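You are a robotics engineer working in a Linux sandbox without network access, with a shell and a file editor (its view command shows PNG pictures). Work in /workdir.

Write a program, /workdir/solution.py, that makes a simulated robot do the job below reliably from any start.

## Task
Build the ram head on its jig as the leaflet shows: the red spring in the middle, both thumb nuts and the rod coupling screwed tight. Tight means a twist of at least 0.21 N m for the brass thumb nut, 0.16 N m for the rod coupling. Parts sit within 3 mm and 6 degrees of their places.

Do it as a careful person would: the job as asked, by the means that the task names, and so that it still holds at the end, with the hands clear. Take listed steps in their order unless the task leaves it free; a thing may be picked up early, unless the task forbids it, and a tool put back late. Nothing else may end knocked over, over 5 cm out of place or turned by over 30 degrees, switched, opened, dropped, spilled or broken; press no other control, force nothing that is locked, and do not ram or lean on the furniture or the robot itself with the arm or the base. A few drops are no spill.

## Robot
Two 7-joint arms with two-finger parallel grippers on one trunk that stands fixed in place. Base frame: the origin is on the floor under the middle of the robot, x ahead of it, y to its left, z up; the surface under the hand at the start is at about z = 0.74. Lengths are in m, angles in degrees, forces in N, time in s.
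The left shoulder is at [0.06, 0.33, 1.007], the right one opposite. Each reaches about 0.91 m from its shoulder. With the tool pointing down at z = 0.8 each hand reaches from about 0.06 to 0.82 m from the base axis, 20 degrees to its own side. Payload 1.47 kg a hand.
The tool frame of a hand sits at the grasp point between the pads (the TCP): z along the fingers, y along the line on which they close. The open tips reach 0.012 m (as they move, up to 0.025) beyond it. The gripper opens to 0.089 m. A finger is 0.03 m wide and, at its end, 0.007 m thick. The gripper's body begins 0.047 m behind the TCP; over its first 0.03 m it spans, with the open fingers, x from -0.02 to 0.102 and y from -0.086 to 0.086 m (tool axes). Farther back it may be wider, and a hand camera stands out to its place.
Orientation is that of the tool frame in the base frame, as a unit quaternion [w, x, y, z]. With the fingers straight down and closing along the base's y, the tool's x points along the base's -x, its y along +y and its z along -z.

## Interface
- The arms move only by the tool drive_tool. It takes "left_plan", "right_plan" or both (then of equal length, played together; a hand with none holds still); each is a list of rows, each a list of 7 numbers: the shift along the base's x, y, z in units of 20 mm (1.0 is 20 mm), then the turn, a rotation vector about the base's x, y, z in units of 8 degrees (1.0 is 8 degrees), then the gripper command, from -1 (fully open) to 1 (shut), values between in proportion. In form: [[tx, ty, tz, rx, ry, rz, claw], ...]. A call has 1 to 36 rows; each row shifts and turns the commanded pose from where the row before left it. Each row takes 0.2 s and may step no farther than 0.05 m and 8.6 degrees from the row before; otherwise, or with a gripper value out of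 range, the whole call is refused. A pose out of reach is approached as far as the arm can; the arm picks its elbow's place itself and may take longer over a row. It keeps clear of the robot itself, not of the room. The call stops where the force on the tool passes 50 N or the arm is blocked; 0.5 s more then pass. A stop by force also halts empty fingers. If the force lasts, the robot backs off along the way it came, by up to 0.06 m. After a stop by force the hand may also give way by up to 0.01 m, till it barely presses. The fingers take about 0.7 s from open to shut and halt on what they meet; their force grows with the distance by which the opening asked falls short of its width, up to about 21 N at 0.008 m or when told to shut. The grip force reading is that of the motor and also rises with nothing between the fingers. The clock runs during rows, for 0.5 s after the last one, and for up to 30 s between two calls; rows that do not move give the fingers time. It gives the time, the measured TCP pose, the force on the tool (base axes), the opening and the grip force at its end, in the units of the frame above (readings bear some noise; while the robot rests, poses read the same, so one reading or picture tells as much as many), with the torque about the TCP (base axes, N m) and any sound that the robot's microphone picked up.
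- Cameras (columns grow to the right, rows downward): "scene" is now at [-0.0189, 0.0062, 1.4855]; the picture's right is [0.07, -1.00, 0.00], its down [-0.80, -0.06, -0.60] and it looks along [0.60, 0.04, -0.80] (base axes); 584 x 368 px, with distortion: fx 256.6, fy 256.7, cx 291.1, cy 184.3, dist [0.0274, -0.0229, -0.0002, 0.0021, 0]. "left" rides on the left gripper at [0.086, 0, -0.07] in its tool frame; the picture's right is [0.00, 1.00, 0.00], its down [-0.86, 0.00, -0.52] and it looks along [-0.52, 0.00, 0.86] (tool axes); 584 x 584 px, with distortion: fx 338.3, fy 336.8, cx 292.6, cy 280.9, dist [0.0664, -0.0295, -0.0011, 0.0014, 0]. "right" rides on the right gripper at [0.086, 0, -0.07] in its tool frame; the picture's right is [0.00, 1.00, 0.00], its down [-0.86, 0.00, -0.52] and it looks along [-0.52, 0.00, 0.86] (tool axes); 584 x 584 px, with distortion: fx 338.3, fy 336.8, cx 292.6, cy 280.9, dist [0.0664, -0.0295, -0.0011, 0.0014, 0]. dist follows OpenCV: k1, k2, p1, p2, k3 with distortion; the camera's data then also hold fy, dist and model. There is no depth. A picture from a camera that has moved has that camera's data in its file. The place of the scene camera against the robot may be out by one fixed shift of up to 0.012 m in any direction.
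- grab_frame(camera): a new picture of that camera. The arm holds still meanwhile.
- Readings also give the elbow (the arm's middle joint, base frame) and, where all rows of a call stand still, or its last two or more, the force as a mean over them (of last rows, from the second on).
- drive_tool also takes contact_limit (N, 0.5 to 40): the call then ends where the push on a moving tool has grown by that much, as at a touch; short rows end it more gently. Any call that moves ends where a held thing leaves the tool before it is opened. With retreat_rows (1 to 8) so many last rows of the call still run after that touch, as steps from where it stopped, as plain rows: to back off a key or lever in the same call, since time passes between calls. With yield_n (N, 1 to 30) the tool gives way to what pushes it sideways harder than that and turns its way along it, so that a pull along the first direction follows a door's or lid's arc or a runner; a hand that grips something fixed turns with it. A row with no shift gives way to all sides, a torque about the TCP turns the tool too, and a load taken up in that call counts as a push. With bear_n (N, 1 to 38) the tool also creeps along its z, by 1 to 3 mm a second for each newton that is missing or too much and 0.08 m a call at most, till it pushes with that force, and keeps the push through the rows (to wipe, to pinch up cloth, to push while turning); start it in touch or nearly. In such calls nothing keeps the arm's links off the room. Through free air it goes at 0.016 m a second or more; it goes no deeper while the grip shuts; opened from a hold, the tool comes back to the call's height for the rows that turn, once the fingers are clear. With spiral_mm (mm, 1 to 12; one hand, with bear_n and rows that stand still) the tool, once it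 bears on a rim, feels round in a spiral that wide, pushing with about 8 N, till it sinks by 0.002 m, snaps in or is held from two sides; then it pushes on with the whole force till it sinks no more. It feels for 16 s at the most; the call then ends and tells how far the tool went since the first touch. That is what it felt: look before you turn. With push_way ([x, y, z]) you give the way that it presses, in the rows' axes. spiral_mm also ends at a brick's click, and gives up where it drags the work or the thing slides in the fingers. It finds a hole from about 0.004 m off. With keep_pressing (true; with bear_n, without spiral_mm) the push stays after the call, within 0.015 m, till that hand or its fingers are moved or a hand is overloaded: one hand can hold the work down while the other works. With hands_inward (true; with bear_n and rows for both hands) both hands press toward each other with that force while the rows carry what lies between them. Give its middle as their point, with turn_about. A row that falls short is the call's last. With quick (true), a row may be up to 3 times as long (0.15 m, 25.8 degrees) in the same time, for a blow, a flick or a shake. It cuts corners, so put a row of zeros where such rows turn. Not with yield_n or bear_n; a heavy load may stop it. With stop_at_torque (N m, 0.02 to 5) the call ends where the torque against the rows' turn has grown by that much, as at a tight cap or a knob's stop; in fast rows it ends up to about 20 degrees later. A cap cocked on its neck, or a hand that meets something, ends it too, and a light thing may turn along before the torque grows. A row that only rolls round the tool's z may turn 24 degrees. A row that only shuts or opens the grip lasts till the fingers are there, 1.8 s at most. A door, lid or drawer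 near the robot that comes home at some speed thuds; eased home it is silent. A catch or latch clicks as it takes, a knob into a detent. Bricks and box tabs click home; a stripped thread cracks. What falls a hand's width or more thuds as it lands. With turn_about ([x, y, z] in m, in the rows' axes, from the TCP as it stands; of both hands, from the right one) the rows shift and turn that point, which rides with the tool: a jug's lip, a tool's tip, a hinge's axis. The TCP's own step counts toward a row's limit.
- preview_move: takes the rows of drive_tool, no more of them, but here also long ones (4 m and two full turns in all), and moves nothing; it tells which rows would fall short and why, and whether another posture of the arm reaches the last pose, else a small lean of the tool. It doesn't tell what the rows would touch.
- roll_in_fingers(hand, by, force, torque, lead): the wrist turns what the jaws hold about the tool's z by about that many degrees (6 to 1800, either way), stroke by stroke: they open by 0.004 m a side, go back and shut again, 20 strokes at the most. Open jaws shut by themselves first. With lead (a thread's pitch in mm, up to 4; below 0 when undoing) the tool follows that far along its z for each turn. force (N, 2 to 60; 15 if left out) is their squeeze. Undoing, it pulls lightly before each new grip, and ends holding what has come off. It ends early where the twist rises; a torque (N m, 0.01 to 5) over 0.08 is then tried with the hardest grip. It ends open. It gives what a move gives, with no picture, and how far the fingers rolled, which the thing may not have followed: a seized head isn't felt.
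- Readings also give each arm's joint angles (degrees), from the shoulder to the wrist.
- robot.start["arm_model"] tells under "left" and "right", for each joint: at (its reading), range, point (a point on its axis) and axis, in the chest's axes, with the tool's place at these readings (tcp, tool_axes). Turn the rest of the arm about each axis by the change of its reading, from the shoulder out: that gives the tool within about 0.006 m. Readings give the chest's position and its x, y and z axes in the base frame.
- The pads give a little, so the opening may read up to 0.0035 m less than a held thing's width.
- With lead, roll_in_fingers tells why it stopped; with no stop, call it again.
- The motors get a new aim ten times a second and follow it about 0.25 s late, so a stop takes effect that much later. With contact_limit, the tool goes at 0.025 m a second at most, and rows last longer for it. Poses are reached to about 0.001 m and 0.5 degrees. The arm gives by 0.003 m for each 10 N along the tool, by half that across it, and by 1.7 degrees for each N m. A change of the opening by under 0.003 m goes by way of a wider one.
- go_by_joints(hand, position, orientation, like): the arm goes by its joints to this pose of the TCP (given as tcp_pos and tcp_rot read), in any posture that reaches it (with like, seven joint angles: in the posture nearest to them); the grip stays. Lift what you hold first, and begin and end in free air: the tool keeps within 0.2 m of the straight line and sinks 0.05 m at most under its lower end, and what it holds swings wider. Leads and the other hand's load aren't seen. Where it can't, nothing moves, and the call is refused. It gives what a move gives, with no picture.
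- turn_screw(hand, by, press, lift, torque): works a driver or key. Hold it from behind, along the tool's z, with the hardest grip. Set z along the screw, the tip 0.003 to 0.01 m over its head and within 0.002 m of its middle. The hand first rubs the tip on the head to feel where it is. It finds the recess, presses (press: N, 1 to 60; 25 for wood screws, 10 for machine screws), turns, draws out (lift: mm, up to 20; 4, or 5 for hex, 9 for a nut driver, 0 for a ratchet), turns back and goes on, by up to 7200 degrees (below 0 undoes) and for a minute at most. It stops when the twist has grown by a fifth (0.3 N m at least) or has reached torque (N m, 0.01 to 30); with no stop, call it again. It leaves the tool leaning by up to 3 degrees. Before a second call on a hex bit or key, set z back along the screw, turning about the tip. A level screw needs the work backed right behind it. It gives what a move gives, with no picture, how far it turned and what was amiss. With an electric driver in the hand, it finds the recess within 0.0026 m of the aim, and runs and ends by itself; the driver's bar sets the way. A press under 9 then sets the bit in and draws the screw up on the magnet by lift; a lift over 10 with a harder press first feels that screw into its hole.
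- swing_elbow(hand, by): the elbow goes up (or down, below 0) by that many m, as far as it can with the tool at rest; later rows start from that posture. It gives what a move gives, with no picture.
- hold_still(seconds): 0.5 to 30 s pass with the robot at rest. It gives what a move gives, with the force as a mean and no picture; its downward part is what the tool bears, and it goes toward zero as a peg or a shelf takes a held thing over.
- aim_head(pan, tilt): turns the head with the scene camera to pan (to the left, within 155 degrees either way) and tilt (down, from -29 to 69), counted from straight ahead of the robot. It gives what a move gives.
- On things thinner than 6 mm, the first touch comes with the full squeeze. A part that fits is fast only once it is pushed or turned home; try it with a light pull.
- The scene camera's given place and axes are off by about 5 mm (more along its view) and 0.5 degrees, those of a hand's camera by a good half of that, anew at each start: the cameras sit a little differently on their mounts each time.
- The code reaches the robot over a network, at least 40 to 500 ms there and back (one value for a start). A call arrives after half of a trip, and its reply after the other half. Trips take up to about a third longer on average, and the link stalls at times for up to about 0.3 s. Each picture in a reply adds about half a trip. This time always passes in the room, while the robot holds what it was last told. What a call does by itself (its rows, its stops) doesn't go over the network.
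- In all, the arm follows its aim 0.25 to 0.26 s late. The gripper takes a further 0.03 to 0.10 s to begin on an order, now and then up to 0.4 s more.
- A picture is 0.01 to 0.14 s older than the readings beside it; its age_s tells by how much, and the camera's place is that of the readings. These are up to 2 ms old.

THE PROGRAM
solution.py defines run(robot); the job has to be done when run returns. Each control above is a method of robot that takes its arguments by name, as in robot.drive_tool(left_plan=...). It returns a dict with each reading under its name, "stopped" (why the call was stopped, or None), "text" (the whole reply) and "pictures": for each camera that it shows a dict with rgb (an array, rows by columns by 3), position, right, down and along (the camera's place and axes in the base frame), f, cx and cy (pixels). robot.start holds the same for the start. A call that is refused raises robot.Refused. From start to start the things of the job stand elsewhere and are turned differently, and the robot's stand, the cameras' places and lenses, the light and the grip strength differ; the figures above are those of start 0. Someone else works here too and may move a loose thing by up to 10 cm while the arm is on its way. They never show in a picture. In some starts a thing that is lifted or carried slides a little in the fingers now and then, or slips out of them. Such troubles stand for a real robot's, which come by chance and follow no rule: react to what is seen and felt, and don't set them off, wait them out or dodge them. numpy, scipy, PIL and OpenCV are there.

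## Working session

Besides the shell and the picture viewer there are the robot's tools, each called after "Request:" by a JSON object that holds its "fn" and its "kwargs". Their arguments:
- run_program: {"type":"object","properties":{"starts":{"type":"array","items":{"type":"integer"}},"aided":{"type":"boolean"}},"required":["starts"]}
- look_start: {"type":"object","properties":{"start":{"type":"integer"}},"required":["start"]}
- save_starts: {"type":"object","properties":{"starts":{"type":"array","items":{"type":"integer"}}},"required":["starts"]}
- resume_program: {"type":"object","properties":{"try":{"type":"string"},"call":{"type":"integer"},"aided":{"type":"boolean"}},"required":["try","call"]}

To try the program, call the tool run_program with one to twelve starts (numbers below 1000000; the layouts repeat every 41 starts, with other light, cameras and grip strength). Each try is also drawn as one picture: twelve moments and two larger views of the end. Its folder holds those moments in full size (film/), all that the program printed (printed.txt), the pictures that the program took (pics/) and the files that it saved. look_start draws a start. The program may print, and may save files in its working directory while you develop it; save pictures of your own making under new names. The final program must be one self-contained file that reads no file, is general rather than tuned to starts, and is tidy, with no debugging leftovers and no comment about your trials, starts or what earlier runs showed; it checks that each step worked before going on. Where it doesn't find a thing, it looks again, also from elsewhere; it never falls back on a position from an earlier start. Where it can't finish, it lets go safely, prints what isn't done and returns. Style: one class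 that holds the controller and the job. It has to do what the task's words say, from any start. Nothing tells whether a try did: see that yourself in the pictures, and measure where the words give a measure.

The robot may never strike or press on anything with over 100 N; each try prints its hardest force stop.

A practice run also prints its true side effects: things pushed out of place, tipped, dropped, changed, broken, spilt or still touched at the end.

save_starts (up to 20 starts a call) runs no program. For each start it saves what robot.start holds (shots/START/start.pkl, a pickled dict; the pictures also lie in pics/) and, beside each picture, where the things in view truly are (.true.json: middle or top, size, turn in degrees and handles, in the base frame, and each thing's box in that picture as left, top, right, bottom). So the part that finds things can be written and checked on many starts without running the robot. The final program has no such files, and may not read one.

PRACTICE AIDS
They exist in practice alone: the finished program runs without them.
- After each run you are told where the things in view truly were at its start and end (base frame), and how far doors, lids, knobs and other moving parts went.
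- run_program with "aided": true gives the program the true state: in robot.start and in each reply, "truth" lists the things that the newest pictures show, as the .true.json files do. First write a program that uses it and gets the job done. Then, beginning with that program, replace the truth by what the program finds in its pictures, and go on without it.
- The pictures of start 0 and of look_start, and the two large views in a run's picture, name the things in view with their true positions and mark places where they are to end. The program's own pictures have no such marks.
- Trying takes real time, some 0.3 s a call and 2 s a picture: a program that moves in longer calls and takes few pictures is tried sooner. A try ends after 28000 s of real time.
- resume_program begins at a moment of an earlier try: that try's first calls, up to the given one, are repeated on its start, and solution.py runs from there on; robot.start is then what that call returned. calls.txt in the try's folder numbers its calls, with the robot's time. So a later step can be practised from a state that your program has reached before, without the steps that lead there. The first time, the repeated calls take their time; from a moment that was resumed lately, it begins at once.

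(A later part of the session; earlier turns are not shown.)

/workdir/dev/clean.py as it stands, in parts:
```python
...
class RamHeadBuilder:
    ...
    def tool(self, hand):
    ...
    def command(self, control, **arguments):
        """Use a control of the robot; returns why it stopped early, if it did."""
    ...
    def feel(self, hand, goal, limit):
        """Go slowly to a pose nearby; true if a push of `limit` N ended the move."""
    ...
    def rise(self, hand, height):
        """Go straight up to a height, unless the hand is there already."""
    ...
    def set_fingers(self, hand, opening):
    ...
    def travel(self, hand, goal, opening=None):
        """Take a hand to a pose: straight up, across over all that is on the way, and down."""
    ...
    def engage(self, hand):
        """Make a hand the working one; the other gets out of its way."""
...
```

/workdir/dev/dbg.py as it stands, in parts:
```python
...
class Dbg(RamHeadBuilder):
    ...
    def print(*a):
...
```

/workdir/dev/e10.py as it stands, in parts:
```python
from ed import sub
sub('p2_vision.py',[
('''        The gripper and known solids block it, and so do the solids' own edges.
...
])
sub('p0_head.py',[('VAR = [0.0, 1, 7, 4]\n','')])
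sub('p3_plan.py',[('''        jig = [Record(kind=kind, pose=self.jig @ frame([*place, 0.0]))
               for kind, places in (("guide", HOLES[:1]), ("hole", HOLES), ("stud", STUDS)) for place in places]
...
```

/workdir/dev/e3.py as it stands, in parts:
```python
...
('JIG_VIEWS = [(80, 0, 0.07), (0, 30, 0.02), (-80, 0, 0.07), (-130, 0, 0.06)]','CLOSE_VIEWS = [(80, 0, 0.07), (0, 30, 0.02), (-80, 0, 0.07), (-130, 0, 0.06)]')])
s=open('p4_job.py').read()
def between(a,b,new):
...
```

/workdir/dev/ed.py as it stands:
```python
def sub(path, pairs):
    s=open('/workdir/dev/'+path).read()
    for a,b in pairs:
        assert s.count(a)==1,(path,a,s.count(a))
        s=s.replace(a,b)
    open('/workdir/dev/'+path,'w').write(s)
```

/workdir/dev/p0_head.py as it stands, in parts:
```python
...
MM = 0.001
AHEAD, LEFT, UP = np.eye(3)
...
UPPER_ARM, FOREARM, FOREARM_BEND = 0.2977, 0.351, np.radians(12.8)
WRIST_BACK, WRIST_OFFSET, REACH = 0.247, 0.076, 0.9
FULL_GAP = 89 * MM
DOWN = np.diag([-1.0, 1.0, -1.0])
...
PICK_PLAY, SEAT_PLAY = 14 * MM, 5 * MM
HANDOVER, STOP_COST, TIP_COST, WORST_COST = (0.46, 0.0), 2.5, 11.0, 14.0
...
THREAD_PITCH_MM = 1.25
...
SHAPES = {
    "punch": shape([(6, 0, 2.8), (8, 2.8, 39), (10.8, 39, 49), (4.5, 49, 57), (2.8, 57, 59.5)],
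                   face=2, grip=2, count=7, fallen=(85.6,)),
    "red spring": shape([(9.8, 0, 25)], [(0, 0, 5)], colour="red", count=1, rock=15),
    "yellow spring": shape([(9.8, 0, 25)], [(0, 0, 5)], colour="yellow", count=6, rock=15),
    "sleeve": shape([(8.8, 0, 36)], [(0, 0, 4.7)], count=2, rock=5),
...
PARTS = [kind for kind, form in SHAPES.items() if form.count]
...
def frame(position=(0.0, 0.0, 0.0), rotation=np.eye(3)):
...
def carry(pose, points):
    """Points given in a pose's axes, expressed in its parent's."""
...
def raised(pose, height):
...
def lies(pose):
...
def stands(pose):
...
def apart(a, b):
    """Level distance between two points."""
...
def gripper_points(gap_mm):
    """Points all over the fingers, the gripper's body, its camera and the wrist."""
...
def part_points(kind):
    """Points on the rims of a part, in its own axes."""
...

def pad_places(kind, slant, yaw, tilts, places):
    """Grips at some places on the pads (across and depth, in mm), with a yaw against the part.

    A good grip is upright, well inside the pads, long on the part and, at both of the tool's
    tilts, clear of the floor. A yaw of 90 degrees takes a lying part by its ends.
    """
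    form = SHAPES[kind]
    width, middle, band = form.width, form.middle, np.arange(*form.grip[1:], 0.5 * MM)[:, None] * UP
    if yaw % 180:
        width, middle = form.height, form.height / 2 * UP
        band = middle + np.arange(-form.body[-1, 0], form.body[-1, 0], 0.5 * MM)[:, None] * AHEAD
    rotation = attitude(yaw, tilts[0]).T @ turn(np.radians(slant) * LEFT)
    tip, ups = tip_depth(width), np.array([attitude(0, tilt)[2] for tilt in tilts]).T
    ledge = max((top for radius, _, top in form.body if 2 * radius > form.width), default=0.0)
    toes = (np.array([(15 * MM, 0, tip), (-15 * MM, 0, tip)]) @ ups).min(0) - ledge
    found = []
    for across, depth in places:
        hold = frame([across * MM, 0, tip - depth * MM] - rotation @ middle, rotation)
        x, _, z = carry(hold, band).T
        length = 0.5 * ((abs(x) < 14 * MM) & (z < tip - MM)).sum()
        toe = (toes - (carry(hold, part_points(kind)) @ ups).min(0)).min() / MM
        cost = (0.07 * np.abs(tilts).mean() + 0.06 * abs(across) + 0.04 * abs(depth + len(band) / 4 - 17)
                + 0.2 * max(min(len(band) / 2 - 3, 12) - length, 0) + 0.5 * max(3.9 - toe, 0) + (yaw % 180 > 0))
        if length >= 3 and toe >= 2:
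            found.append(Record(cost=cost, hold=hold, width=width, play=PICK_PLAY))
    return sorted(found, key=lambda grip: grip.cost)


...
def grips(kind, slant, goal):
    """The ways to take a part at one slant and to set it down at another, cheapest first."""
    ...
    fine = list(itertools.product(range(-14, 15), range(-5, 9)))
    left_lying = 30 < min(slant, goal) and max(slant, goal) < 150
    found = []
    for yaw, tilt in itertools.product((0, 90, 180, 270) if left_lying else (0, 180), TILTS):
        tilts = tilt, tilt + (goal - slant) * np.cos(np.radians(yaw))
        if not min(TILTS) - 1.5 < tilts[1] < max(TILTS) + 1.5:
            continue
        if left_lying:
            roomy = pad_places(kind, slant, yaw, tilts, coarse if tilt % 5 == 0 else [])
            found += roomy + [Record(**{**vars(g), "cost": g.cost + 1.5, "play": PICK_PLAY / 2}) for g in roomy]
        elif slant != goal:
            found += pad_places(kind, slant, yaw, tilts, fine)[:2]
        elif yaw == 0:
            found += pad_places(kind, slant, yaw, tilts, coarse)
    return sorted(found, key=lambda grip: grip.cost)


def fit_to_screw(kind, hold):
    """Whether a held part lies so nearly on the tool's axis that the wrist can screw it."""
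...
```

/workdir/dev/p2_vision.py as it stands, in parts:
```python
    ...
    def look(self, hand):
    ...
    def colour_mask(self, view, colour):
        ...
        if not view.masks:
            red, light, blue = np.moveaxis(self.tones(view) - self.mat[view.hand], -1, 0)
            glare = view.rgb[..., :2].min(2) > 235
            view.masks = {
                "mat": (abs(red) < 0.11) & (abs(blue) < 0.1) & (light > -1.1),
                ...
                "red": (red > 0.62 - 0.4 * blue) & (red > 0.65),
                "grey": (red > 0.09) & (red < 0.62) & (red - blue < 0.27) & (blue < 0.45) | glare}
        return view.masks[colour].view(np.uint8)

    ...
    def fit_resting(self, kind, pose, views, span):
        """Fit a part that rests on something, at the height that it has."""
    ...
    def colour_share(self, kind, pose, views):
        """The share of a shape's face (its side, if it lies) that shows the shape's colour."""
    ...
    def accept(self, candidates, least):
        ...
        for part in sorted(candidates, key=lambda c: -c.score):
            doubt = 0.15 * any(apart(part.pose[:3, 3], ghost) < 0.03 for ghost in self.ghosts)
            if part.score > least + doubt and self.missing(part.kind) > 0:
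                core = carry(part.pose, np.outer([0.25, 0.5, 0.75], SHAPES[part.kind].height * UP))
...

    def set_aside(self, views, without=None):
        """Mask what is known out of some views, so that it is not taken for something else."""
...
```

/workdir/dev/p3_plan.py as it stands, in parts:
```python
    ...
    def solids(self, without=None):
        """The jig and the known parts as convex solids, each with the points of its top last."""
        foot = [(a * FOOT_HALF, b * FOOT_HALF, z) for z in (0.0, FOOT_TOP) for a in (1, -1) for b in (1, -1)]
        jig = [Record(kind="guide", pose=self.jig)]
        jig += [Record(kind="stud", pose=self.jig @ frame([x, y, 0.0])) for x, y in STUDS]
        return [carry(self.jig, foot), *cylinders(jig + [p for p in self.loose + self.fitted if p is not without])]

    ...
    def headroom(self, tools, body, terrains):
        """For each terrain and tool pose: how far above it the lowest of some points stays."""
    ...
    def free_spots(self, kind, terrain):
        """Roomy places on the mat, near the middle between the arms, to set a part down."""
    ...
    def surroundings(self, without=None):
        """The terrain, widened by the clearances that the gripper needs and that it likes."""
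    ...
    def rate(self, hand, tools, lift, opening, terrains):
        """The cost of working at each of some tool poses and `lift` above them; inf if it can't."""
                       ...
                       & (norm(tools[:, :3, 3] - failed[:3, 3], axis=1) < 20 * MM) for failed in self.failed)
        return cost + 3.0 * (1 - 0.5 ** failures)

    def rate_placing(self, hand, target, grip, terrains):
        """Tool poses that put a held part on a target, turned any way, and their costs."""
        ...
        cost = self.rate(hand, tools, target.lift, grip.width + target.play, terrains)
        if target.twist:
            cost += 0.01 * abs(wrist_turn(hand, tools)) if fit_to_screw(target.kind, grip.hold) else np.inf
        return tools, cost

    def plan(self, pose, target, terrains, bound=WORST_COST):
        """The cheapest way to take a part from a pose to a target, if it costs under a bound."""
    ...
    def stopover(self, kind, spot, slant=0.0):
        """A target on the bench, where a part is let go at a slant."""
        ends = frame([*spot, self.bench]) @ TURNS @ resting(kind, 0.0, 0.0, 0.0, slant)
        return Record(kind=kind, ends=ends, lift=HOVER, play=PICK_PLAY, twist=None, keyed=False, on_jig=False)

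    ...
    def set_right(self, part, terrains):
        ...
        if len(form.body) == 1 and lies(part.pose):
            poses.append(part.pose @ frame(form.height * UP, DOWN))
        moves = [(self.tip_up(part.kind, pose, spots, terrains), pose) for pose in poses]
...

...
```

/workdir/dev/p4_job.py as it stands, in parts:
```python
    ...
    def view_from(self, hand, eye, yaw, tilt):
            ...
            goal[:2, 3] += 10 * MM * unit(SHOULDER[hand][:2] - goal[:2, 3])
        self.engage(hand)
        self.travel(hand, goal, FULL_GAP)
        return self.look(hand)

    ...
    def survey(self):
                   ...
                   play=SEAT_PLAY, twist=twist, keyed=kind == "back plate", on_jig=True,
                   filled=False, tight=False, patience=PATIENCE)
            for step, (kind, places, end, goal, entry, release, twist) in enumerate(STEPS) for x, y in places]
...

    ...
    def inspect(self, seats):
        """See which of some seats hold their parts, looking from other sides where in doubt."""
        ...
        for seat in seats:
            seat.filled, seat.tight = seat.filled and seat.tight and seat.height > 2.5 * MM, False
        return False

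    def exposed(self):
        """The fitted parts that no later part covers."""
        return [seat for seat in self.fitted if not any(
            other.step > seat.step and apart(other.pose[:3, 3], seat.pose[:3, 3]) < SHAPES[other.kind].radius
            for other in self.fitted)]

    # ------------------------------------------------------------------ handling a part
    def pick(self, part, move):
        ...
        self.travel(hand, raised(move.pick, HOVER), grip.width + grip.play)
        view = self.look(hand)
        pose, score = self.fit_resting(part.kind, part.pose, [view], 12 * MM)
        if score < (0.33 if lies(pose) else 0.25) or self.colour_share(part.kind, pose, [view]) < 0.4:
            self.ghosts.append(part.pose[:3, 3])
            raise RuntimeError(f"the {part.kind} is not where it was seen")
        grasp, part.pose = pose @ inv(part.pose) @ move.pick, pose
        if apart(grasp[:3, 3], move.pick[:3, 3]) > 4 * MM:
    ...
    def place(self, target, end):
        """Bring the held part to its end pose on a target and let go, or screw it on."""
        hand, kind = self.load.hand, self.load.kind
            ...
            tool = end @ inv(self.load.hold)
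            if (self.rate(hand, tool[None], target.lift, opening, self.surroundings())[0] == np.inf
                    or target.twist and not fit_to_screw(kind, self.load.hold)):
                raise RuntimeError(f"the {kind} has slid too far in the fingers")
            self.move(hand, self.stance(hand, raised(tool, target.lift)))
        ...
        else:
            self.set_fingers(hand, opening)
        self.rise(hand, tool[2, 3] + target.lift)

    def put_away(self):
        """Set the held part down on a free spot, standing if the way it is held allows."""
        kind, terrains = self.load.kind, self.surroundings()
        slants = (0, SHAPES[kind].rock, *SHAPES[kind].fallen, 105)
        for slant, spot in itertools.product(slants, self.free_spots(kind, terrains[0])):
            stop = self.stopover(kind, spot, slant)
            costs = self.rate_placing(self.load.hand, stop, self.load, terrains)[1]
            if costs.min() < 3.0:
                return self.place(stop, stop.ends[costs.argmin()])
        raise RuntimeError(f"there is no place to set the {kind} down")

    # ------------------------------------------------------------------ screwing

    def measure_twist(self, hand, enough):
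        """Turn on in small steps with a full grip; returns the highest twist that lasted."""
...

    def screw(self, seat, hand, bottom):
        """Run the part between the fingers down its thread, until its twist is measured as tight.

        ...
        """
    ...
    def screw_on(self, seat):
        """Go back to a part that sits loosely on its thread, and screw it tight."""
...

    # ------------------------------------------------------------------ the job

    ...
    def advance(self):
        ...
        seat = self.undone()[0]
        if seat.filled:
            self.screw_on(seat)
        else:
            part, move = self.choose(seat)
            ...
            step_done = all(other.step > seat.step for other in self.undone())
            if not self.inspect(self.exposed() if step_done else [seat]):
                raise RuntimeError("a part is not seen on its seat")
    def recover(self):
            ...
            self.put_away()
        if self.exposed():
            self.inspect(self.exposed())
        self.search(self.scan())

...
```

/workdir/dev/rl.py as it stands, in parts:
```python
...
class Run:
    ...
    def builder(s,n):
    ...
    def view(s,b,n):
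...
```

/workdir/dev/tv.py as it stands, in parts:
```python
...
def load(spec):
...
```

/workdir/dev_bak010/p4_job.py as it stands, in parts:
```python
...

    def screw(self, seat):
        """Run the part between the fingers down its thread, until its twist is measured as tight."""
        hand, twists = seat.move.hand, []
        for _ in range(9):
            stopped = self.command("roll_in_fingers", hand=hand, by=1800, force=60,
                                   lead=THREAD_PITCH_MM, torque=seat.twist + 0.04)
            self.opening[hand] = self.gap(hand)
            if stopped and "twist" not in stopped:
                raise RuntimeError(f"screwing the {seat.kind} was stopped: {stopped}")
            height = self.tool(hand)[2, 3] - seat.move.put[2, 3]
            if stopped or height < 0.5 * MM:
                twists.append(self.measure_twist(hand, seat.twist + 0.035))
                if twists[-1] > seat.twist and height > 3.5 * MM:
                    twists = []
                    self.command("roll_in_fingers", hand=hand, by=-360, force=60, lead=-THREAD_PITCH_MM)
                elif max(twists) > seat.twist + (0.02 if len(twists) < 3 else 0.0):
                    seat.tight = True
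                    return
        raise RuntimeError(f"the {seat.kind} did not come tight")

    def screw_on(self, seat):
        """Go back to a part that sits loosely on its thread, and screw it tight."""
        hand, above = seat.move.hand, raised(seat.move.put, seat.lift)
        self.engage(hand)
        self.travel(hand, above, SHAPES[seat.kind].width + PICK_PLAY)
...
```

View /tmp/m.png

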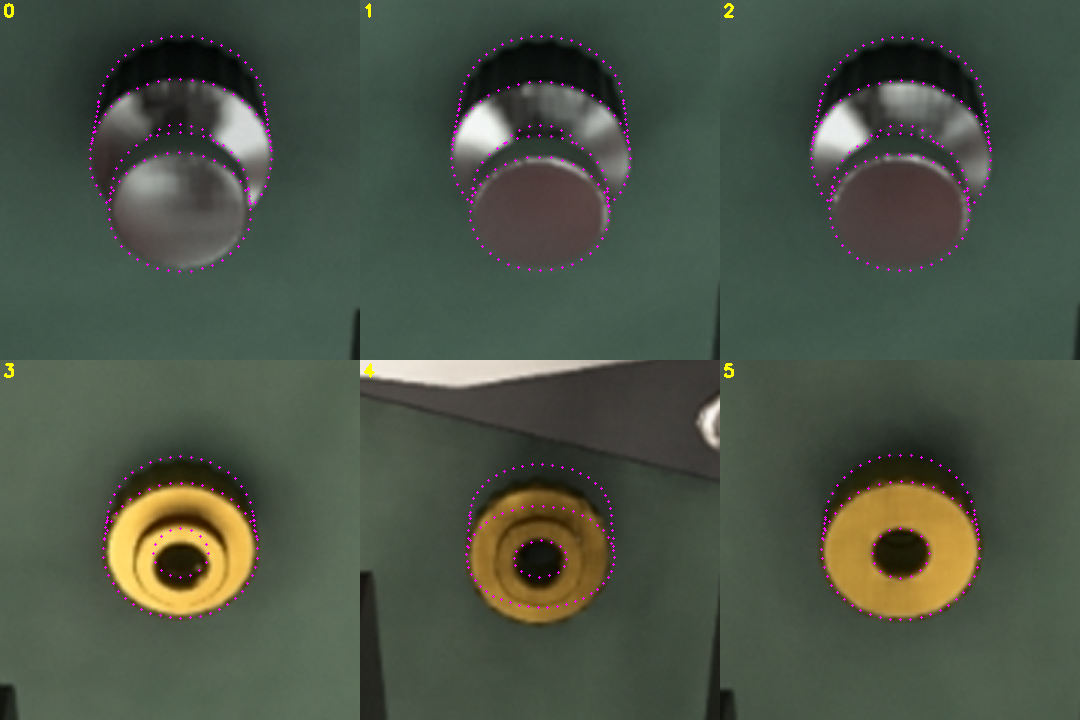

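```bash
cd /workdir/dev; for r in 014_start8 014_start18 011_start2; do echo == $r; grep -E "roll_|TWIST|INSERT (thumb|coup)|MOVE (thumb|coup).*SEAT|SEEN (thumb|coup)" ../runs/$r/log.txt | sed -E "s/\{'by': ([-0-9]+).*\} /by \1 /; s/ J \[.*E \[[^]]*\]//; s/  +/ /g; s/STOP the twist at the wrist rose to the torque asked for/TORQ/" | cut -c1-190 | head -42; done
```

```text
== 014_start8
 872 1589.3 MOVE thumb nut #17 right SEAT cost 1.3 from [ 0.759 -0.191 0.771] yaw -210 tilt 4 to [ 0.658 -0.142 0.866] yaw -160 tilt 4 across 0 depth 5.0 (2s, real 2639)
 925 1661.2 MOVE thumb nut #17 right SEAT cost 1.8 from [ 0.788 -0.346 0.771] yaw -180 tilt 5 to [ 0.658 -0.141 0.866] yaw -190 tilt 5 across 0 depth 5.0 (9s, real 2754)
 980 1755.1 MOVE thumb nut #17 right SEAT cost 1.1 from [ 0.734 -0.26 0.77 ] yaw -170 tilt 0 to [ 0.659 -0.142 0.865] yaw -130 tilt 0 across 0 depth 6.5 (11s, real 2892)
 996 1808.8 INSERT thumb nut True calls 4 rest [ 0.6 -0.5 6.7]
 997 1876.6 . roll_ right 0 by 1800 [ 0.66 -0.1418 0.8685] [-340.3 -0.6 -0.5] gap 0.0413 F [0.1, 0.0, 0.4] 1110.0
 998 1941.5 . roll_ right 0 by 1800 [ 0.6593 -0.1423 0.8657] [-330.9 -0.3 -0.7] gap 0.0413 F [-0.6, -0.7, 0.7] 890.0
1022 1960.6 TWIST 0.043
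1023 1986.2 . roll_ right 0 by 1800 [ 0.6601 -0.1405 0.8654] [-275.1 0.5 -0.3] gap 0.0415 F [0.3, 0.2, -0.7] TORQ 113.0
1028 1990.5 TWIST 0.290
1031 1992.6 SEEN thumb nut score 0.63 col 1.00 d [ 0.3 -0. 0.1] TRUE spacer sleeve err [-0.5 0.4 34. ] tilt 0
1031 1992.6 MOVE thumb nut #18 right SEAT cost 1.5 from [ 0.76 -0.188 0.771] yaw -240 tilt 5 to [ 0.658 -0.018 0.866] yaw -150 tilt 5 across 0 depth 5.0 (2s, real 3221)
1046 2016.3 INSERT thumb nut True calls 4 rest [ 0.5 -0.7 7. ]
1047 2085.2 . roll_ right 0 by 1800 [ 0.658 -0.0189 0.874 ] [-330.6 -5.1 -0.3] gap 0.0411 F [1.8, 0.5, 0.0] 1080.0
1048 2149.5 . roll_ right 0 by 1800 [ 0.6575 -0.0193 0.8775] [-197.8 3.5 -3.7] gap 0.0 F [0.2, 0.5, 0.2] STOP the grip shut on nothing 635.0
1050 2150.6 SEEN thumb nut score 0.00 col 0.00 d [0. 0. 4.8] NONE TRUE spacer sleeve err [-0.5 0.4 34. ] tilt 0
1050 2150.6 SEEN thumb nut score 0.00 col 0.00 d [0. 0. 4.8] NONE TRUE spacer sleeve err [-0.7 0.4 34. ] tilt 0
1054 2154.9 SEEN thumb nut score 0.58 col 1.00 d [-0.3 0.2 4. ] TRUE spacer sleeve err [-0.5 0.4 34. ] tilt 0
1054 2154.9 SEEN thumb nut score 0.72 col 1.00 d [ 0.2 -0. 1.7] TRUE spacer sleeve err [-0.7 0.4 34. ] tilt 0
1057 2159.4 SEEN thumb nut score 0.71 col 1.00 d [ 0.2 0.4 -0.2] TRUE spacer sleeve err [-0.5 0.4 34. ] tilt 0
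1097 2260.9 . roll_ left 0 by 1800 [ 0.6592 -0.0171 0.8665] [100.3 1.2 -1.2] gap 0.0424 F [-0.4, 0.5, 0.1] TORQ 456.0
1102 2265.4 TWIST 0.327
1105 2267.5 SEEN thumb nut score 0.00 col 0.00 d [0. 0. 4.8] NONE TRUE spacer sleeve err [-0.5 0.4 34. ] tilt 0
1105 2267.5 SEEN thumb nut score 0.69 col 1.00 d [ 0.3 0.1 -1.2] TRUE spacer sleeve err [-0.7 0.4 34. ] tilt 0
1108 2273.0 SEEN thumb nut score 0.71 col 1.00 d [-0.3 0. -0.6] TRUE spacer sleeve err [-0.5 0.4 34. ] tilt 0
1108 2273.0 MOVE coupling #19 right SEAT cost 0.7 from [ 0.665 -0.353 0.77 ] yaw -180 tilt 0 to [ 0.659 -0.08 0.887] yaw -160 tilt 0 across 0 depth 5.0 (1s, real 3588)
1121 2295.7 SEEN thumb nut score 0.00 col 0.00 d [0. 0. 4.8] NONE TRUE spacer sleeve err [-0.5 0.4 34. ] tilt 0
1121 2295.7 SEEN thumb nut score 0.00 col 0.00 d [0. 0. 4.8] NONE TRUE spacer sleeve err [-0.7 0.4 34. ] tilt 0
1125 2300.9 SEEN thumb nut score 0.58 col 1.00 d [-0.2 0.2 3.6] TRUE spacer sleeve err [-0.5 0.4 34. ] tilt 0
1125 2300.9 SEEN thumb nut score 0.72 col 1.00 d [ 0.1 -0.1 0. ] TRUE spacer sleeve err [-0.7 0.4 34. ] tilt 0
1128 2305.5 SEEN thumb nut score 0.71 col 1.00 d [ 0.3 0.6 -0.5] TRUE spacer sleeve err [-0.5 0.4 34. ] tilt 0
1182 2400.7 MOVE coupling #19 right SEAT cost 0.6 from [0.46 0. 0.77] yaw -220 tilt 0 to [ 0.659 -0.08 0.887] yaw -130 tilt 0 across 0 depth 5.0 (1s, real 3764)
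1186 2405.4 MOVE coupling #19 right SEAT cost 0.6 from [0.456 0.004 0.77 ] yaw -220 tilt 0 to [ 0.659 -0.08 0.887] yaw -130 tilt 0 across 0 depth 5.0 (1s, real 3771)
1200 2423.8 INSERT coupling True calls 4 rest [ 0.1 -0.5 7.1]
1201 2492.9 . roll_ right 0 by 1800 [ 0.6604 -0.0796 0.8919] [-320.7 -0.1 0.8] gap 0.045 F [0.0, 0.1, 0.2] 1090.0
1202 2558.2 . roll_ right 0 by 1800 [ 0.6607 -0.0792 0.8888] [-321. -0.3 0.4] gap 0.045 F [-0.3, 0.7, 0.4] 900.0
1203 2584.0 . roll_ right 0 by 1800 [ 0.6602 -0.0801 0.8891] [-241.5 -0.5 -0.1] gap 0.045 F [0.3, 0.2, 0.1] TORQ 135.0
1208 2588.5 TWIST 0.284
1211 2590.5 SEEN thumb nut score 0.60 col 1.00 d [0.3 0.5 1. ] TRUE spacer sleeve err [-0.5 0.4 34. ] tilt 0
1211 2590.5 SEEN thumb nut score 0.59 col 1.00 d [ 0.3 0. -0.2] TRUE spacer sleeve err [-0.7 0.4 34. ] tilt 0
1211 2590.5 SEEN coupling score 0.63 col 1.00 d [0.2 0.2 1. ] TRUE ram back plate err [-0.6 0.4 27. ] tilt 0
== 014_start18
1120 2239.6 MOVE thumb nut #17 right SEAT cost 0.3 from [ 0.614 -0.309 0.769] yaw -160 tilt 0 to [ 0.611 -0.191 0.864] yaw -170 tilt 0 across 0 depth 6.5 (0s, real 3498)
1174 2320.0 MOVE thumb nut #17 right SEAT cost 1.0 from [ 0.665 -0.343 0.769] yaw -180 tilt 0 to [ 0.611 -0.191 0.864] yaw -140 tilt 0 across 0 depth 6.5 (11s, real 3627)
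1228 2432.8 MOVE thumb nut #17 right SEAT cost 1.1 from [ 0.615 -0.313 0.769] yaw -190 tilt 0 to [ 0.611 -0.191 0.864] yaw -200 tilt 0 across 0 depth 6.5 (5s, real 3777)
1244 2484.6 INSERT thumb nut True calls 4 rest [ 0.2 -0.6 6.9]
1245 2551.1 . roll_ right 0 by 1800 [ 0.6099 -0.192 0.8686] [-329.9 0.9 -0.2] gap 0.0419 F [0.1, 0.0, -0.4] 1030.0
1246 2616.5 . roll_ right 0 by 1800 [ 0.6105 -0.1919 0.866 ] [-329.9 0.9 0.6] gap 0.0419 F [0.1, -0.3, 1.1] 900.0
1247 2653.8 . roll_ right 0 by 1800 [ 0.6104 -0.1919 0.8654] [-178.4 -0.8 -0.2] gap 0.0426 F [0.4, 0.0, 0.3] TORQ 234.0
1252 2659.1 TWIST 0.257
1255 2661.7 SEEN thumb nut score 0.63 col 1.00 d [ 0.1 0.5 -0.7] TRUE yellow spring err [ 20.6 -25.5 29.3] tilt 0
1255 2661.7 MOVE thumb nut #18 right SEAT cost 0.3 from [ 0.665 -0.351 0.769] yaw -210 tilt 0 to [ 0.61 -0.067 0.864] yaw -160 tilt 0 across 0 depth 6.5 (0s, real 4077)
1271 2689.0 INSERT thumb nut True calls 4 rest [0.5 0.1 7. ]
1272 2755.8 . roll_ right 0 by 1800 [ 0.6095 -0.0678 0.8684] [-320.6 -0.2 -0.7] gap 0.041 F [-0.5, 0.8, 0.4] 1060.0
1273 2821.3 . roll_ right 0 by 1800 [ 0.6097 -0.0678 0.8652] [-331.2 0.4 -0.4] gap 0.041 F [-0.1, 0.0, -0.2] 910.0
1297 2845.6 TWIST 0.020
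1298 2881.0 . roll_ right 0 by 1800 [ 0.6103 -0.0678 0.8608] [-187. -0.1 0.2] gap 0.0411 F [0.8, -0.7, 0.4] TORQ 164.0
1303 2886.4 TWIST 0.343
1306 2889.1 SEEN thumb nut score 0.00 col 0.00 d [0. 0. 4.8] NONE TRUE yellow spring err [ 20.6 -25.5 29.3] tilt 0
1306 2889.1 SEEN thumb nut score 0.63 col 1.00 d [ 0.3 0.3 -1.7] TRUE spacer sleeve err [ 0.3 -0.5 33.3] tilt 0
1309 2893.5 SEEN thumb nut score 0.60 col 1.00 d [-0.5 0.4 2.8] TRUE yellow spring err [ 20.6 -25.5 29.3] tilt 0
1312 2898.5 SEEN thumb nut score 0.72 col 1.00 d [0.4 0.4 0.7] TRUE yellow spring err [ 20.6 -25.5 29.3] tilt 0
1312 2898.5 MOVE coupling #19 right SEAT cost 0.6 from [ 0.766 -0.477 0.77 ] yaw -190 tilt 5 to [ 0.609 -0.13 0.887] yaw -160 tilt 5 across 0 depth 3.5 (1s, real 4425)
1325 2922.7 SEEN thumb nut score 0.67 col 1.00 d [ 0.1 -0. -0.7] TRUE yellow spring err [ 20.6 -25.5 29.3] tilt 0
1325 2922.7 SEEN thumb nut score 0.74 col 1.00 d [ 0.1 0.1 -1.1] TRUE spacer sleeve err [ 0.3 -0.5 33.3] tilt 0
1365 3005.0 SEEN coupling score 0.00 col 0.00 d [0. 0. 4.5] NONE TRUE ram back plate err [ 0.5 -0.5 26.3] tilt 0
1368 3011.4 SEEN coupling score -0.05 col 1.00 d [-1.2 0. -1.5] NONE TRUE ram back plate err [ 0.5 -0.5 26.3] tilt 0
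1371 3017.3 SEEN coupling score 0.14 col 1.00 d [0.2 0.4 1.4] NONE TRUE ram back plate err [ 0.5 -0.5 26.3] tilt 0
1374 3022.5 SEEN coupling score 0.01 col 1.00 d [ 0.2 -0. 7.9] NONE TRUE ram back plate err [ 0.5 -0.5 26.3] tilt 0
1388 3075.7 SEEN thumb nut score 0.48 col 1.00 d [-0.2 -0.3 0.3] TRUE yellow spring err [ 20.6 -25.5 29.3] tilt 0
1388 3075.7 SEEN thumb nut score 0.57 col 1.00 d [-0.3 0.2 -1.2] TRUE spacer sleeve err [ 0.3 -0.5 33.3] tilt 0
1429 3163.3 SEEN coupling score 0.00 col 0.00 d [0. 0. 4.5] NONE TRUE ram back plate err [ 0.5 -0.5 26.3] tilt 0
1432 3168.8 SEEN coupling score 0.01 col 1.00 d [ 0. -0.3 -1.4] NONE TRUE ram back plate err [ 0.5 -0.5 26.3] tilt 0
1435 3173.9 SEEN coupling score 0.15 col 1.00 d [ 0. 0. -1.5] NONE TRUE ram back plate err [ 0.5 -0.5 26.3] tilt 0
1438 3179.3 SEEN coupling score 0.05 col 1.00 d [-1.2 -1.2 10.5] NONE TRUE ram back plate err [ 0.5 -0.5 26.3] tilt 0
1452 3232.4 SEEN thumb nut score 0.57 col 1.00 d [-0.1 -0.2 -0.2] TRUE yellow spring err [ 20.6 -25.5 29.3] tilt 0
1452 3232.4 SEEN thumb nut score 0.57 col 1.00 d [-0. -0.4 -0.3] TRUE spacer sleeve err [ 0.3 -0.5 33.3] tilt 0
1492 3309.5 SEEN coupling score 0.00 col 0.00 d [0. 0. 4.5] NONE TRUE ram back plate err [ 0.5 -0.5 26.3] tilt 0
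1495 3316.1 SEEN coupling score -0.06 col 1.00 d [-1.2 0. -0.5] NONE TRUE ram back plate err [ 0.5 -0.5 26.3] tilt 0
1498 3321.1 SEEN coupling score 0.13 col 1.00 d [-0.1 0.1 -0.1] NONE TRUE ram back plate err [ 0.5 -0.5 26.3] tilt 0
1501 3326.4 SEEN coupling score 0.01 col 1.00 d [ 0.2 -0. 8. ] NONE TRUE ram back plate err [ 0.5 -0.5 26.3] tilt 0
1520 3395.8 SEEN thumb nut score 0.69 col 1.00 d [ 0.3 0.1 -0.4] TRUE yellow spring err [ 20.6 -25.5 29.3] tilt 0
1520 3395.8 SEEN thumb nut score 0.71 col 1.00 d [ 0.5 0.1 -0.5] TRUE spacer sleeve err [ 0.3 -0.5 33.3] tilt 0
1560 3467.0 SEEN coupling score 0.00 col 0.00 d [0. 0. 4.5] NONE TRUE ram back plate err [ 0.5 -0.5 26.3] tilt 0
== 011_start2
 813 1707.3 MOVE thumb nut #17 left SEAT cost 2.2 from [0.459 0.001 0.77 ] yaw 140 tilt 5 to [0.709 0.009 0.865] yaw 150 tilt 5 across 0 depth 5.0 (8s, real 2752)
 828 1739.9 INSERT thumb nut True calls 4 rest [ 0.2 -0.3 6.8]
 829 1807.4 . roll_ left 0 by 1800 [0.7101 0.0091 0.8685] [-0.8 -3.6 -2.3] gap 0.0417 F [0.0, -0.3, -0.5] 1050.0
 830 1873.2 . roll_ left 0 by 1800 [0.7099 0.009 0.8647] [18.7 -2.2 -3. ] gap 0.0413 F [0.7, 0.5, 0.3] 880.0
 854 1895.8 TWIST 0.029
 855 1932.2 . roll_ left 0 by 1800 [0.7087 0.009 0.8632] [182.7 3. 2.5] gap 0.0416 F [-0.1, -0.3, -0.3] TORQ 214.0
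 860 1938.0 TWIST 0.270
 863 1940.2 SEEN thumb nut score 0.61 col 1.00 d [0.1 0.8 0.2] TRUE yellow spring err [ 21.1 -24.8 28.8] tilt 0
 879 1978.7 MOVE thumb nut #18 left SEAT cost 0.7 from [0.46 0. 0.769] yaw 140 tilt 0 to [0.71 0.132 0.864] yaw 160 tilt 0 across 0 depth 6.5 (1s, real 3113)
 896 2007.6 INSERT thumb nut True calls 6 rest [-0.6 0. 6.9]
 897 2074.6 . roll_ left 0 by 1800 [0.7099 0.132 0.8683] [19.5 -0. 0.2] gap 0.0409 F [0.1, -1.0, -0.3] 1040.0
 898 2139.9 . roll_ left 0 by 1800 [0.7093 0.1328 0.8644] [29.4 -0.4 -0.6] gap 0.0409 F [-0.2, 0.0, -0.3] 890.0
 922 2161.8 TWIST 0.036
 923 2197.9 . roll_ left 0 by 1800 [0.7096 0.1321 0.8638] [196.6 0.8 0.2] gap 0.0417 F [-0.2, 0.3, 0.9] TORQ 188.0
 928 2202.8 TWIST 0.310
 931 2205.1 SEEN thumb nut score 0.68 col 1.00 d [-0.1 0. 0.4] TRUE yellow spring err [ 21.1 -24.8 28.8] tilt 0
 931 2205.1 SEEN thumb nut score 0.60 col 1.00 d [0. 0.2 0.5] TRUE spacer sleeve err [ 0. 0.2 32.8] tilt 0
 947 2241.7 MOVE coupling #19 left SEAT cost 1.0 from [0.459 0.001 0.77 ] yaw 140 tilt 3 to [0.709 0.071 0.887] yaw 160 tilt 3 across 0 depth 3.5 (1s, real 3409)
 962 2268.4 INSERT coupling True calls 4 rest [ 0.1 -0.4 7.2]
 963 2337.5 . roll_ left 0 by 1800 [0.7111 0.0697 0.8906] [19.4 -2. -1.4] gap 0.0457 F [-0.2, 0.7, -0.1] 1040.0
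 964 2404.4 . roll_ left 0 by 1800 [0.711 0.0699 0.8864] [18.8 -1.9 -2.1] gap 0.0449 F [0.0, 0.2, 0.9] 900.0
 988 2426.8 TWIST 0.033
 989 2461.7 . roll_ left 0 by 1800 [0.7096 0.0701 0.8849] [179. 2.6 0.4] gap 0.045 F [0.5, 0.4, 0.1] TORQ 161.0
 993 2466.2 TWIST 0.199
 996 2468.4 SEEN thumb nut score 0.66 col 1.00 d [-0.1 0.2 0. ] TRUE yellow spring err [ 21.1 -24.8 28.8] tilt 0
 996 2468.4 SEEN thumb nut score 0.63 col 1.00 d [0.3 0.2 0.2] TRUE spacer sleeve err [ 0. 0.2 32.8] tilt 0
 996 2468.4 SEEN coupling score 0.59 col 1.00 d [ 0.2 -0.2 -0.8] TRUE ram back plate err [-0.9 0.2 25.8] tilt 0
```

```bash
cd /workdir/dev; cat > e11.py <<'EOF'
from ed import sub
sub('p0_head.py',[
('0.247, 0.076, 0.9\n','0.247, 0.076, 0.87\n'),
('''def pad_places(kind, slant, yaw, tilts, places):
    """Grips at some places on the pads (across and depth, in mm), with a yaw against the part.

    A good grip is upright, well inside the pads, long on the part and, at both of the tool's
    tilts, clear of the floor. A yaw of 90 degrees takes a lying part by its ends.
    """
    form = SHAPES[kind]
    width, middle, band = form.width, form.middle, np.arange(*form.grip[1:], 0.5 * MM)[:, None] * UP
    if yaw % 180:
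''','''def turned_over(kind, pose):
    return pose @ frame(SHAPES[kind].height * UP, DOWN)


def pad_places(kind, section, slant, yaw, tilts, places):
    """Grips on a section of a part, at some places on the pads (across and depth, in mm).

    A good grip is upright, well inside the pads, long on the part and, at both of the tool's
    tilts, clear of the floor. A yaw of 90 degrees against a lying part takes it by its ends.
    """
    form = SHAPES[kind]
    width, middle, band = 2 * section[0], section[1:].mean() * UP, np.arange(*section[1:], 0.5 * MM)[:, None] * UP
    if yaw % 180:
'''),
('''        toe = (toes - (carry(hold, part_points(kind)) @ ups).min(0)).min() / MM
''','''        rims = carry(hold, part_points(kind))
        toe = (toes - (rims @ ups).min(0)).min() / MM
        pinched = (abs(rims[:, 1]) > width / 2 + MM) & (abs(rims[:, 0]) < 18 * MM) & (rims[:, 2] < tip)
'''),
('if length >= 3 and toe >= 2:','if length >= 3 and toe >= 2 and not pinched.any():'),
('''    left_lying = 30 < min(slant, goal) and max(slant, goal) < 150
    found = []
''','''    left_lying = 30 < min(slant, goal) and max(slant, goal) < 150
    form, found = SHAPES[kind], []
    longest = max(form.body, key=lambda section: section[2] - section[1])
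'''),
('''            roomy = pad_places(kind, slant, yaw, tilts, coarse if tilt % 5 == 0 else [])
''','''            roomy = [grip for section in np.unique([form.grip, form.grip if yaw % 180 else longest], axis=0)
                     for grip in pad_places(kind, section, slant, yaw, tilts, coarse if tilt % 5 == 0 else [])]
'''),
('pad_places(kind, slant, yaw, tilts, fine)[:2]','pad_places(kind, form.grip, slant, yaw, tilts, fine)[:2]'),
('found += pad_places(kind, slant, yaw, tilts, coarse)','found += pad_places(kind, form.grip, slant, yaw, tilts, coarse)'),
])
sub('p2_vision.py',[
('''                "grey": (red > 0.09) & (red < 0.62) & (red - blue < 0.27) & (blue < 0.45) | glare}''','''                "grey": (red > 0.09) & (red < 0.62) & (blue < 0.45) & ~bronze | glare}'''),
('''            glare = view.rgb[..., :2].min(2) > 235
''','''            glare, bronze = view.rgb[..., :2].min(2) > 235, (red - blue > 0.27) & (blue < 0.05)
'''),
('''            doubt = 0.15 * any(apart(part.pose[:3, 3], ghost) < 0.03 for ghost in self.ghosts)
''','''            doubt = 0.1 * sum(norm(part.pose[:3, 3] - ghost) < 12 * MM for ghost in self.ghosts)
'''),
])
sub('p3_plan.py',[
('''        """The jig and the known parts as convex solids, each with the points of its top last."""
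''','''        """The jig and the known parts as convex solids, each with the points of its top last."""
        if self.jig is None:
            return []
'''),
('''        return cost + 3.0 * (1 - 0.5 ** failures)
''','''        return cost + 6.0 * abs(tools[:, 2, 1]) + 3.0 * (1 - 0.5 ** failures)
'''),
('''        if target.twist:
            cost +=''','''        if target.filled:
            cost +='''),
('play=PICK_PLAY, twist=None, keyed=False, on_jig=False)','play=PICK_PLAY, filled=False, keyed=False, on_jig=False)'),
('poses.append(part.pose @ frame(form.height * UP, DOWN))','poses.append(turned_over(part.kind, part.pose))'),
])
sub('p4_job.py',[
('''        self.engage(hand)
        self.travel(hand, goal, FULL_GAP)
''','''        room = self.headroom(goal[None], gripper_points(round(FULL_GAP / MM)), self.surroundings()[-1:])[0][0]
        self.engage(hand)
        self.travel(hand, raised(goal, max(25 * MM - room, 0.0)), FULL_GAP)
'''),
('filled=False, tight=False, patience','filled=False, height=None, tight=False, patience'),
('''            seat.filled, seat.tight = seat.filled and seat.tight and seat.height > 2.5 * MM, False
        return False

    def exposed(self):
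        """The fitted parts that no later part covers."""
        return [seat for seat in self.fitted if not any(
            other.step > seat.step and apart(other.pose[:3, 3], seat.pose[:3, 3]) < SHAPES[other.kind].radius
            for other in self.fitted)]
''','''            seat.filled, seat.tight, seat.height = seat.tight, False, None
        return False

    def doubtful(self):
        """The fitted parts that are not yet seen on their seats, or could be knocked off them."""
        covered = any(seat.kind == "back plate" for seat in self.fitted)
        return [seat for seat in self.fitted if seat.height is None or "spring" in seat.kind and not covered]
'''),
('''        view = self.look(hand)
        pose, score = self.fit_resting(part.kind, part.pose, [view], 12 * MM)
        if score < (0.33 if lies(pose) else 0.25) or self.colour_share(part.kind, pose, [view]) < 0.4:
            self.ghosts.append(part.pose[:3, 3])
            raise RuntimeError(f"the {part.kind} is not where it was seen")
        grasp, part.pose''','''        views = self.set_aside([self.look(hand)], part)
        pose, score = self.fit_resting(part.kind, part.pose, views, 12 * MM)
        if score < 0.4 or self.colour_share(part.kind, pose, views) < 0.4:
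            self.ghosts.append(part.pose[:3, 3])
            raise RuntimeError(f"the {part.kind} is not where it was seen")
        if 180 in SHAPES[part.kind].fallen and not lies(pose):
            # An upturned part fits the upright shape nearly as well as its own.
            over, rival = self.fit_resting(part.kind, turned_over(part.kind, pose), views, 6 * MM)
            if rival > score + (-0.12 if stands(pose) else 0.2):
                part.pose = over
                return None
        grasp, part.pose'''),
('''        """Bring the held part to its end pose on a target and let go, or screw it on."""''','''        """Bring the held part to its end pose on a target, and let go."""'''),
('''            if (self.rate(hand, tool[None], target.lift, opening, self.surroundings())[0] == np.inf
                    or target.twist and not fit_to_screw(kind, self.load.hold)):
''','''            if target.on_jig and self.rate(hand, tool[None], target.lift, opening, self.surroundings())[0] == np.inf:
'''),
('''        if target.twist:
            self.screw(target, hand, tool[2, 3])
        else:
            self.set_fingers(hand, opening)
''','''        self.set_fingers(hand, opening)
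'''),
('''        """Set the held part down on a free spot, standing if the way it is held allows."""
        kind, terrains = self.load.kind, self.surroundings()
        slants = (0, SHAPES[kind].rock, *SHAPES[kind].fallen, 105)
        for slant, spot in itertools.product(slants, self.free_spots(kind, terrains[0])):
            stop = self.stopover(kind, spot, slant)
            costs = self.rate_placing(self.load.hand, stop, self.load, terrains)[1]
            if costs.min() < 3.0:
''','''        """Set the held part down on a free spot, standing if the way it is held allows.

        If the fingers reach past the part, it is let go where they touch the mat.
        """
        kind, terrains = self.load.kind, self.surroundings()
        slants = (0, SHAPES[kind].rock, *SHAPES[kind].fallen, 105)
        for past, slant, spot in itertools.product((0.0, 25 * MM), slants, self.free_spots(kind, terrains[0])):
            stop = self.stopover(kind, spot, slant)
            costs = self.rate_placing(self.load.hand, stop, self.load, [terrain - past for terrain in terrains])[1]
            if costs.min() < (WORST_COST if past else 3.0):
'''),
('''        if seat.filled:
            self.screw_on(seat)
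''','''        if seat.filled:
            self.screw(seat)
'''),
('self.inspect(self.exposed() if step_done else [seat])','self.inspect(self.doubtful() if step_done else [seat])'),
('''        if self.exposed():
            self.inspect(self.exposed())
''','''        if self.doubtful():
            self.inspect(self.doubtful())
'''),
])
s=open('p4_job.py').read()
a=s.index('    def screw(self, seat, hand, bottom):'); b=s.index('    # ------------------------------------------------------------------ the job')
s=s[:a]+'''    def screw(self, seat):
        """Run a part that sits on its thread down it, until its twist is measured as tight."""
        move = self.plan(seat.pose, seat, self.surroundings(seat))
        if not move:
            raise RuntimeError(f"no grip was found for screwing the {seat.kind}")
        hand, above, twists = move.hand, raised(move.put, seat.lift), []
        self.engage(hand)
        self.travel(hand, above, move.grip.width + PICK_PLAY)
        seat.height = None
        for rounds in range(9):
            if self.feel(hand, frame(move.put[:3, 3] + 3 * MM * UP, self.tool(hand)[:3, :3]), 6):
                raise RuntimeError(f"the fingers met something beside the {seat.kind}")
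            stopped = self.command("roll_in_fingers", hand=hand, by=1800, force=60,
                                   lead=THREAD_PITCH_MM, torque=seat.twist + 0.04)
            if stopped and "twist" not in stopped:
                raise RuntimeError(f"screwing the {seat.kind} was stopped: {stopped}")
            if stopped or rounds >= 2:
                twists.append(self.measure_twist(hand, seat.twist + 0.035))
                if max(twists) > seat.twist + (0.02 if len(twists) < 3 else 0.0):
                    seat.tight = True
                    return self.rise(hand, above[2, 3])
        raise RuntimeError(f"the {seat.kind} did not come tight")

'''+s[b:]
open('p4_job.py','w').write(s)
EOF
python3 e11.py; cat > a15.py <<'EOF'
from rl import *
for k in PARTS:
    for sl,g in [(0,0)]+[(round(f),round(f)) for f in SHAPES[k].fallen]+[(round(f),SHAPES[k].rock) for f in SHAPES[k].fallen]:
        T=time.time(); G=grips(k,sl,g)
        print(k,sl,g,len(G),'%.1fs'%(time.time()-T),G and '%.2f'%G[0].cost, {round(w*1000,1):sum(x.width==w for x in G) for w in {x.width for x in G}})
for name in '5 8 18'.split():
    r=Run('014_start'+name)
    for nt in r.notes:
        if nt['tag']=='hover' and nt['kind'] in('thumb nut','coupling') and not lies(nt['before']):
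            b=r.builder(nt['n']); v=r.view(b,nt['n']); kind=nt['kind']
            p,s=b.fit_resting(kind,nt['before'],[v],12*MM); q,t=b.fit_resting(kind,turned_over(kind,p),[v],6*MM)
            print(name,nt['n'],kind[:5],'%.2f %.2f col %.2f'%(s,t-s,b.colour_share(kind,p,[v])),end=' | ')
EOF
python3 a15.py
```

```text
punch 0 0 840 0.1s 0.01 {np.float64(21.6): np.int64(840)}
punch 86 86 1714 0.4s 0.21 {np.float64(21.6): np.int64(800), np.float64(59.5): np.int64(524), np.float64(16.0): np.int64(390)}
punch 86 0 8 0.1s 3.72 {np.float64(21.6): np.int64(8)}
red spring 0 0 622 0.1s 0.02 {np.float64(19.6): np.int64(622)}
red spring 90 90 1696 0.2s 0.02 {np.float64(19.6): np.int64(736), np.float64(25.0): np.int64(960)}
red spring 90 15 14 0.2s 3.31 {np.float64(19.6): np.int64(14)}
yellow spring 0 0 622 0.1s 0.02 {np.float64(19.6): np.int64(622)}
yellow spring 90 90 1696 0.2s 0.02 {np.float64(19.6): np.int64(736), np.float64(25.0): np.int64(960)}
yellow spring 90 15 14 0.2s 3.31 {np.float64(19.6): np.int64(14)}
sleeve 0 0 855 0.1s 0.04 {np.float64(17.6): np.int64(855)}
sleeve 90 90 1408 0.2s 0.12 {np.float64(17.6): np.int64(608), np.float64(36.0): np.int64(800)}
sleeve 90 5 8 0.1s 3.84 {np.float64(17.6): np.int64(8)}
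back plate 0 0 531 0.1s 0.02 {np.float64(27.6): np.int64(531)}
thumb nut 0 0 388 0.1s 0.20 {np.float64(26.8): np.int64(388)}
thumb nut 90 90 2628 0.2s 0.12 {np.float64(26.8): np.int64(1108), np.float64(16.0): np.int64(1520)}
thumb nut 180 180 106 0.1s 0.78 {np.float64(26.8): np.int64(106)}
thumb nut 90 15 14 0.2s 3.42 {np.float64(26.8): np.int64(14)}
thumb nut 180 15 0 0.0s [] {}
coupling 0 0 382 0.1s 0.17 {np.float64(30.4): np.int64(382)}
coupling 90 90 3382 0.2s 0.02 {np.float64(30.4): np.int64(1554), np.float64(34.0): np.int64(1828)}
coupling 104 104 1766 0.2s 0.02 {np.float64(30.4): np.int64(1766)}
coupling 180 180 949 0.1s 0.02 {np.float64(30.4): np.int64(949)}
coupling 90 20 18 0.2s 2.85 {np.float64(30.4): np.int64(18)}
coupling 104 20 8 0.1s 3.48 {np.float64(30.4): np.int64(8)}
coupling 180 20 0 0.0s [] {}
5 731 thumb 1.15 -0.39 col 1.00 | 5 781 thumb 1.12 -0.31 col 1.00 | 5 830 thumb 1.15 -0.29 col 1.00 | 5 846 thumb 1.19 -0.38 col 1.00 | 5 914 thumb 1.05 0.01 col 1.00 | 8 876 thumb 1.10 -0.36 col 1.00 | 8 929 thumb 1.18 -0.38 col 1.00 | 8 985 thumb 1.17 -0.38 col 1.00 | 8 1035 thumb 1.20 -0.42 col 1.00 | 8 1112 coupl 0.87 -0.39 col 1.00 | 8 1186 coupl 0.86 -0.36 col 1.00 | 8 1189 coupl 0.83 -0.33 col 1.00 | 18 1124 thumb 1.18 -0.38 col 1.00 | 18 1179 thumb 1.16 -0.38 col 1.00 | 18 1233 thumb 1.15 -0.35 col 1.00 | 18 1259 thumb 1.10 -0.35 col 1.00 | 18 1316 coupl 0.84 -0.29 col 1.00 | 
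```

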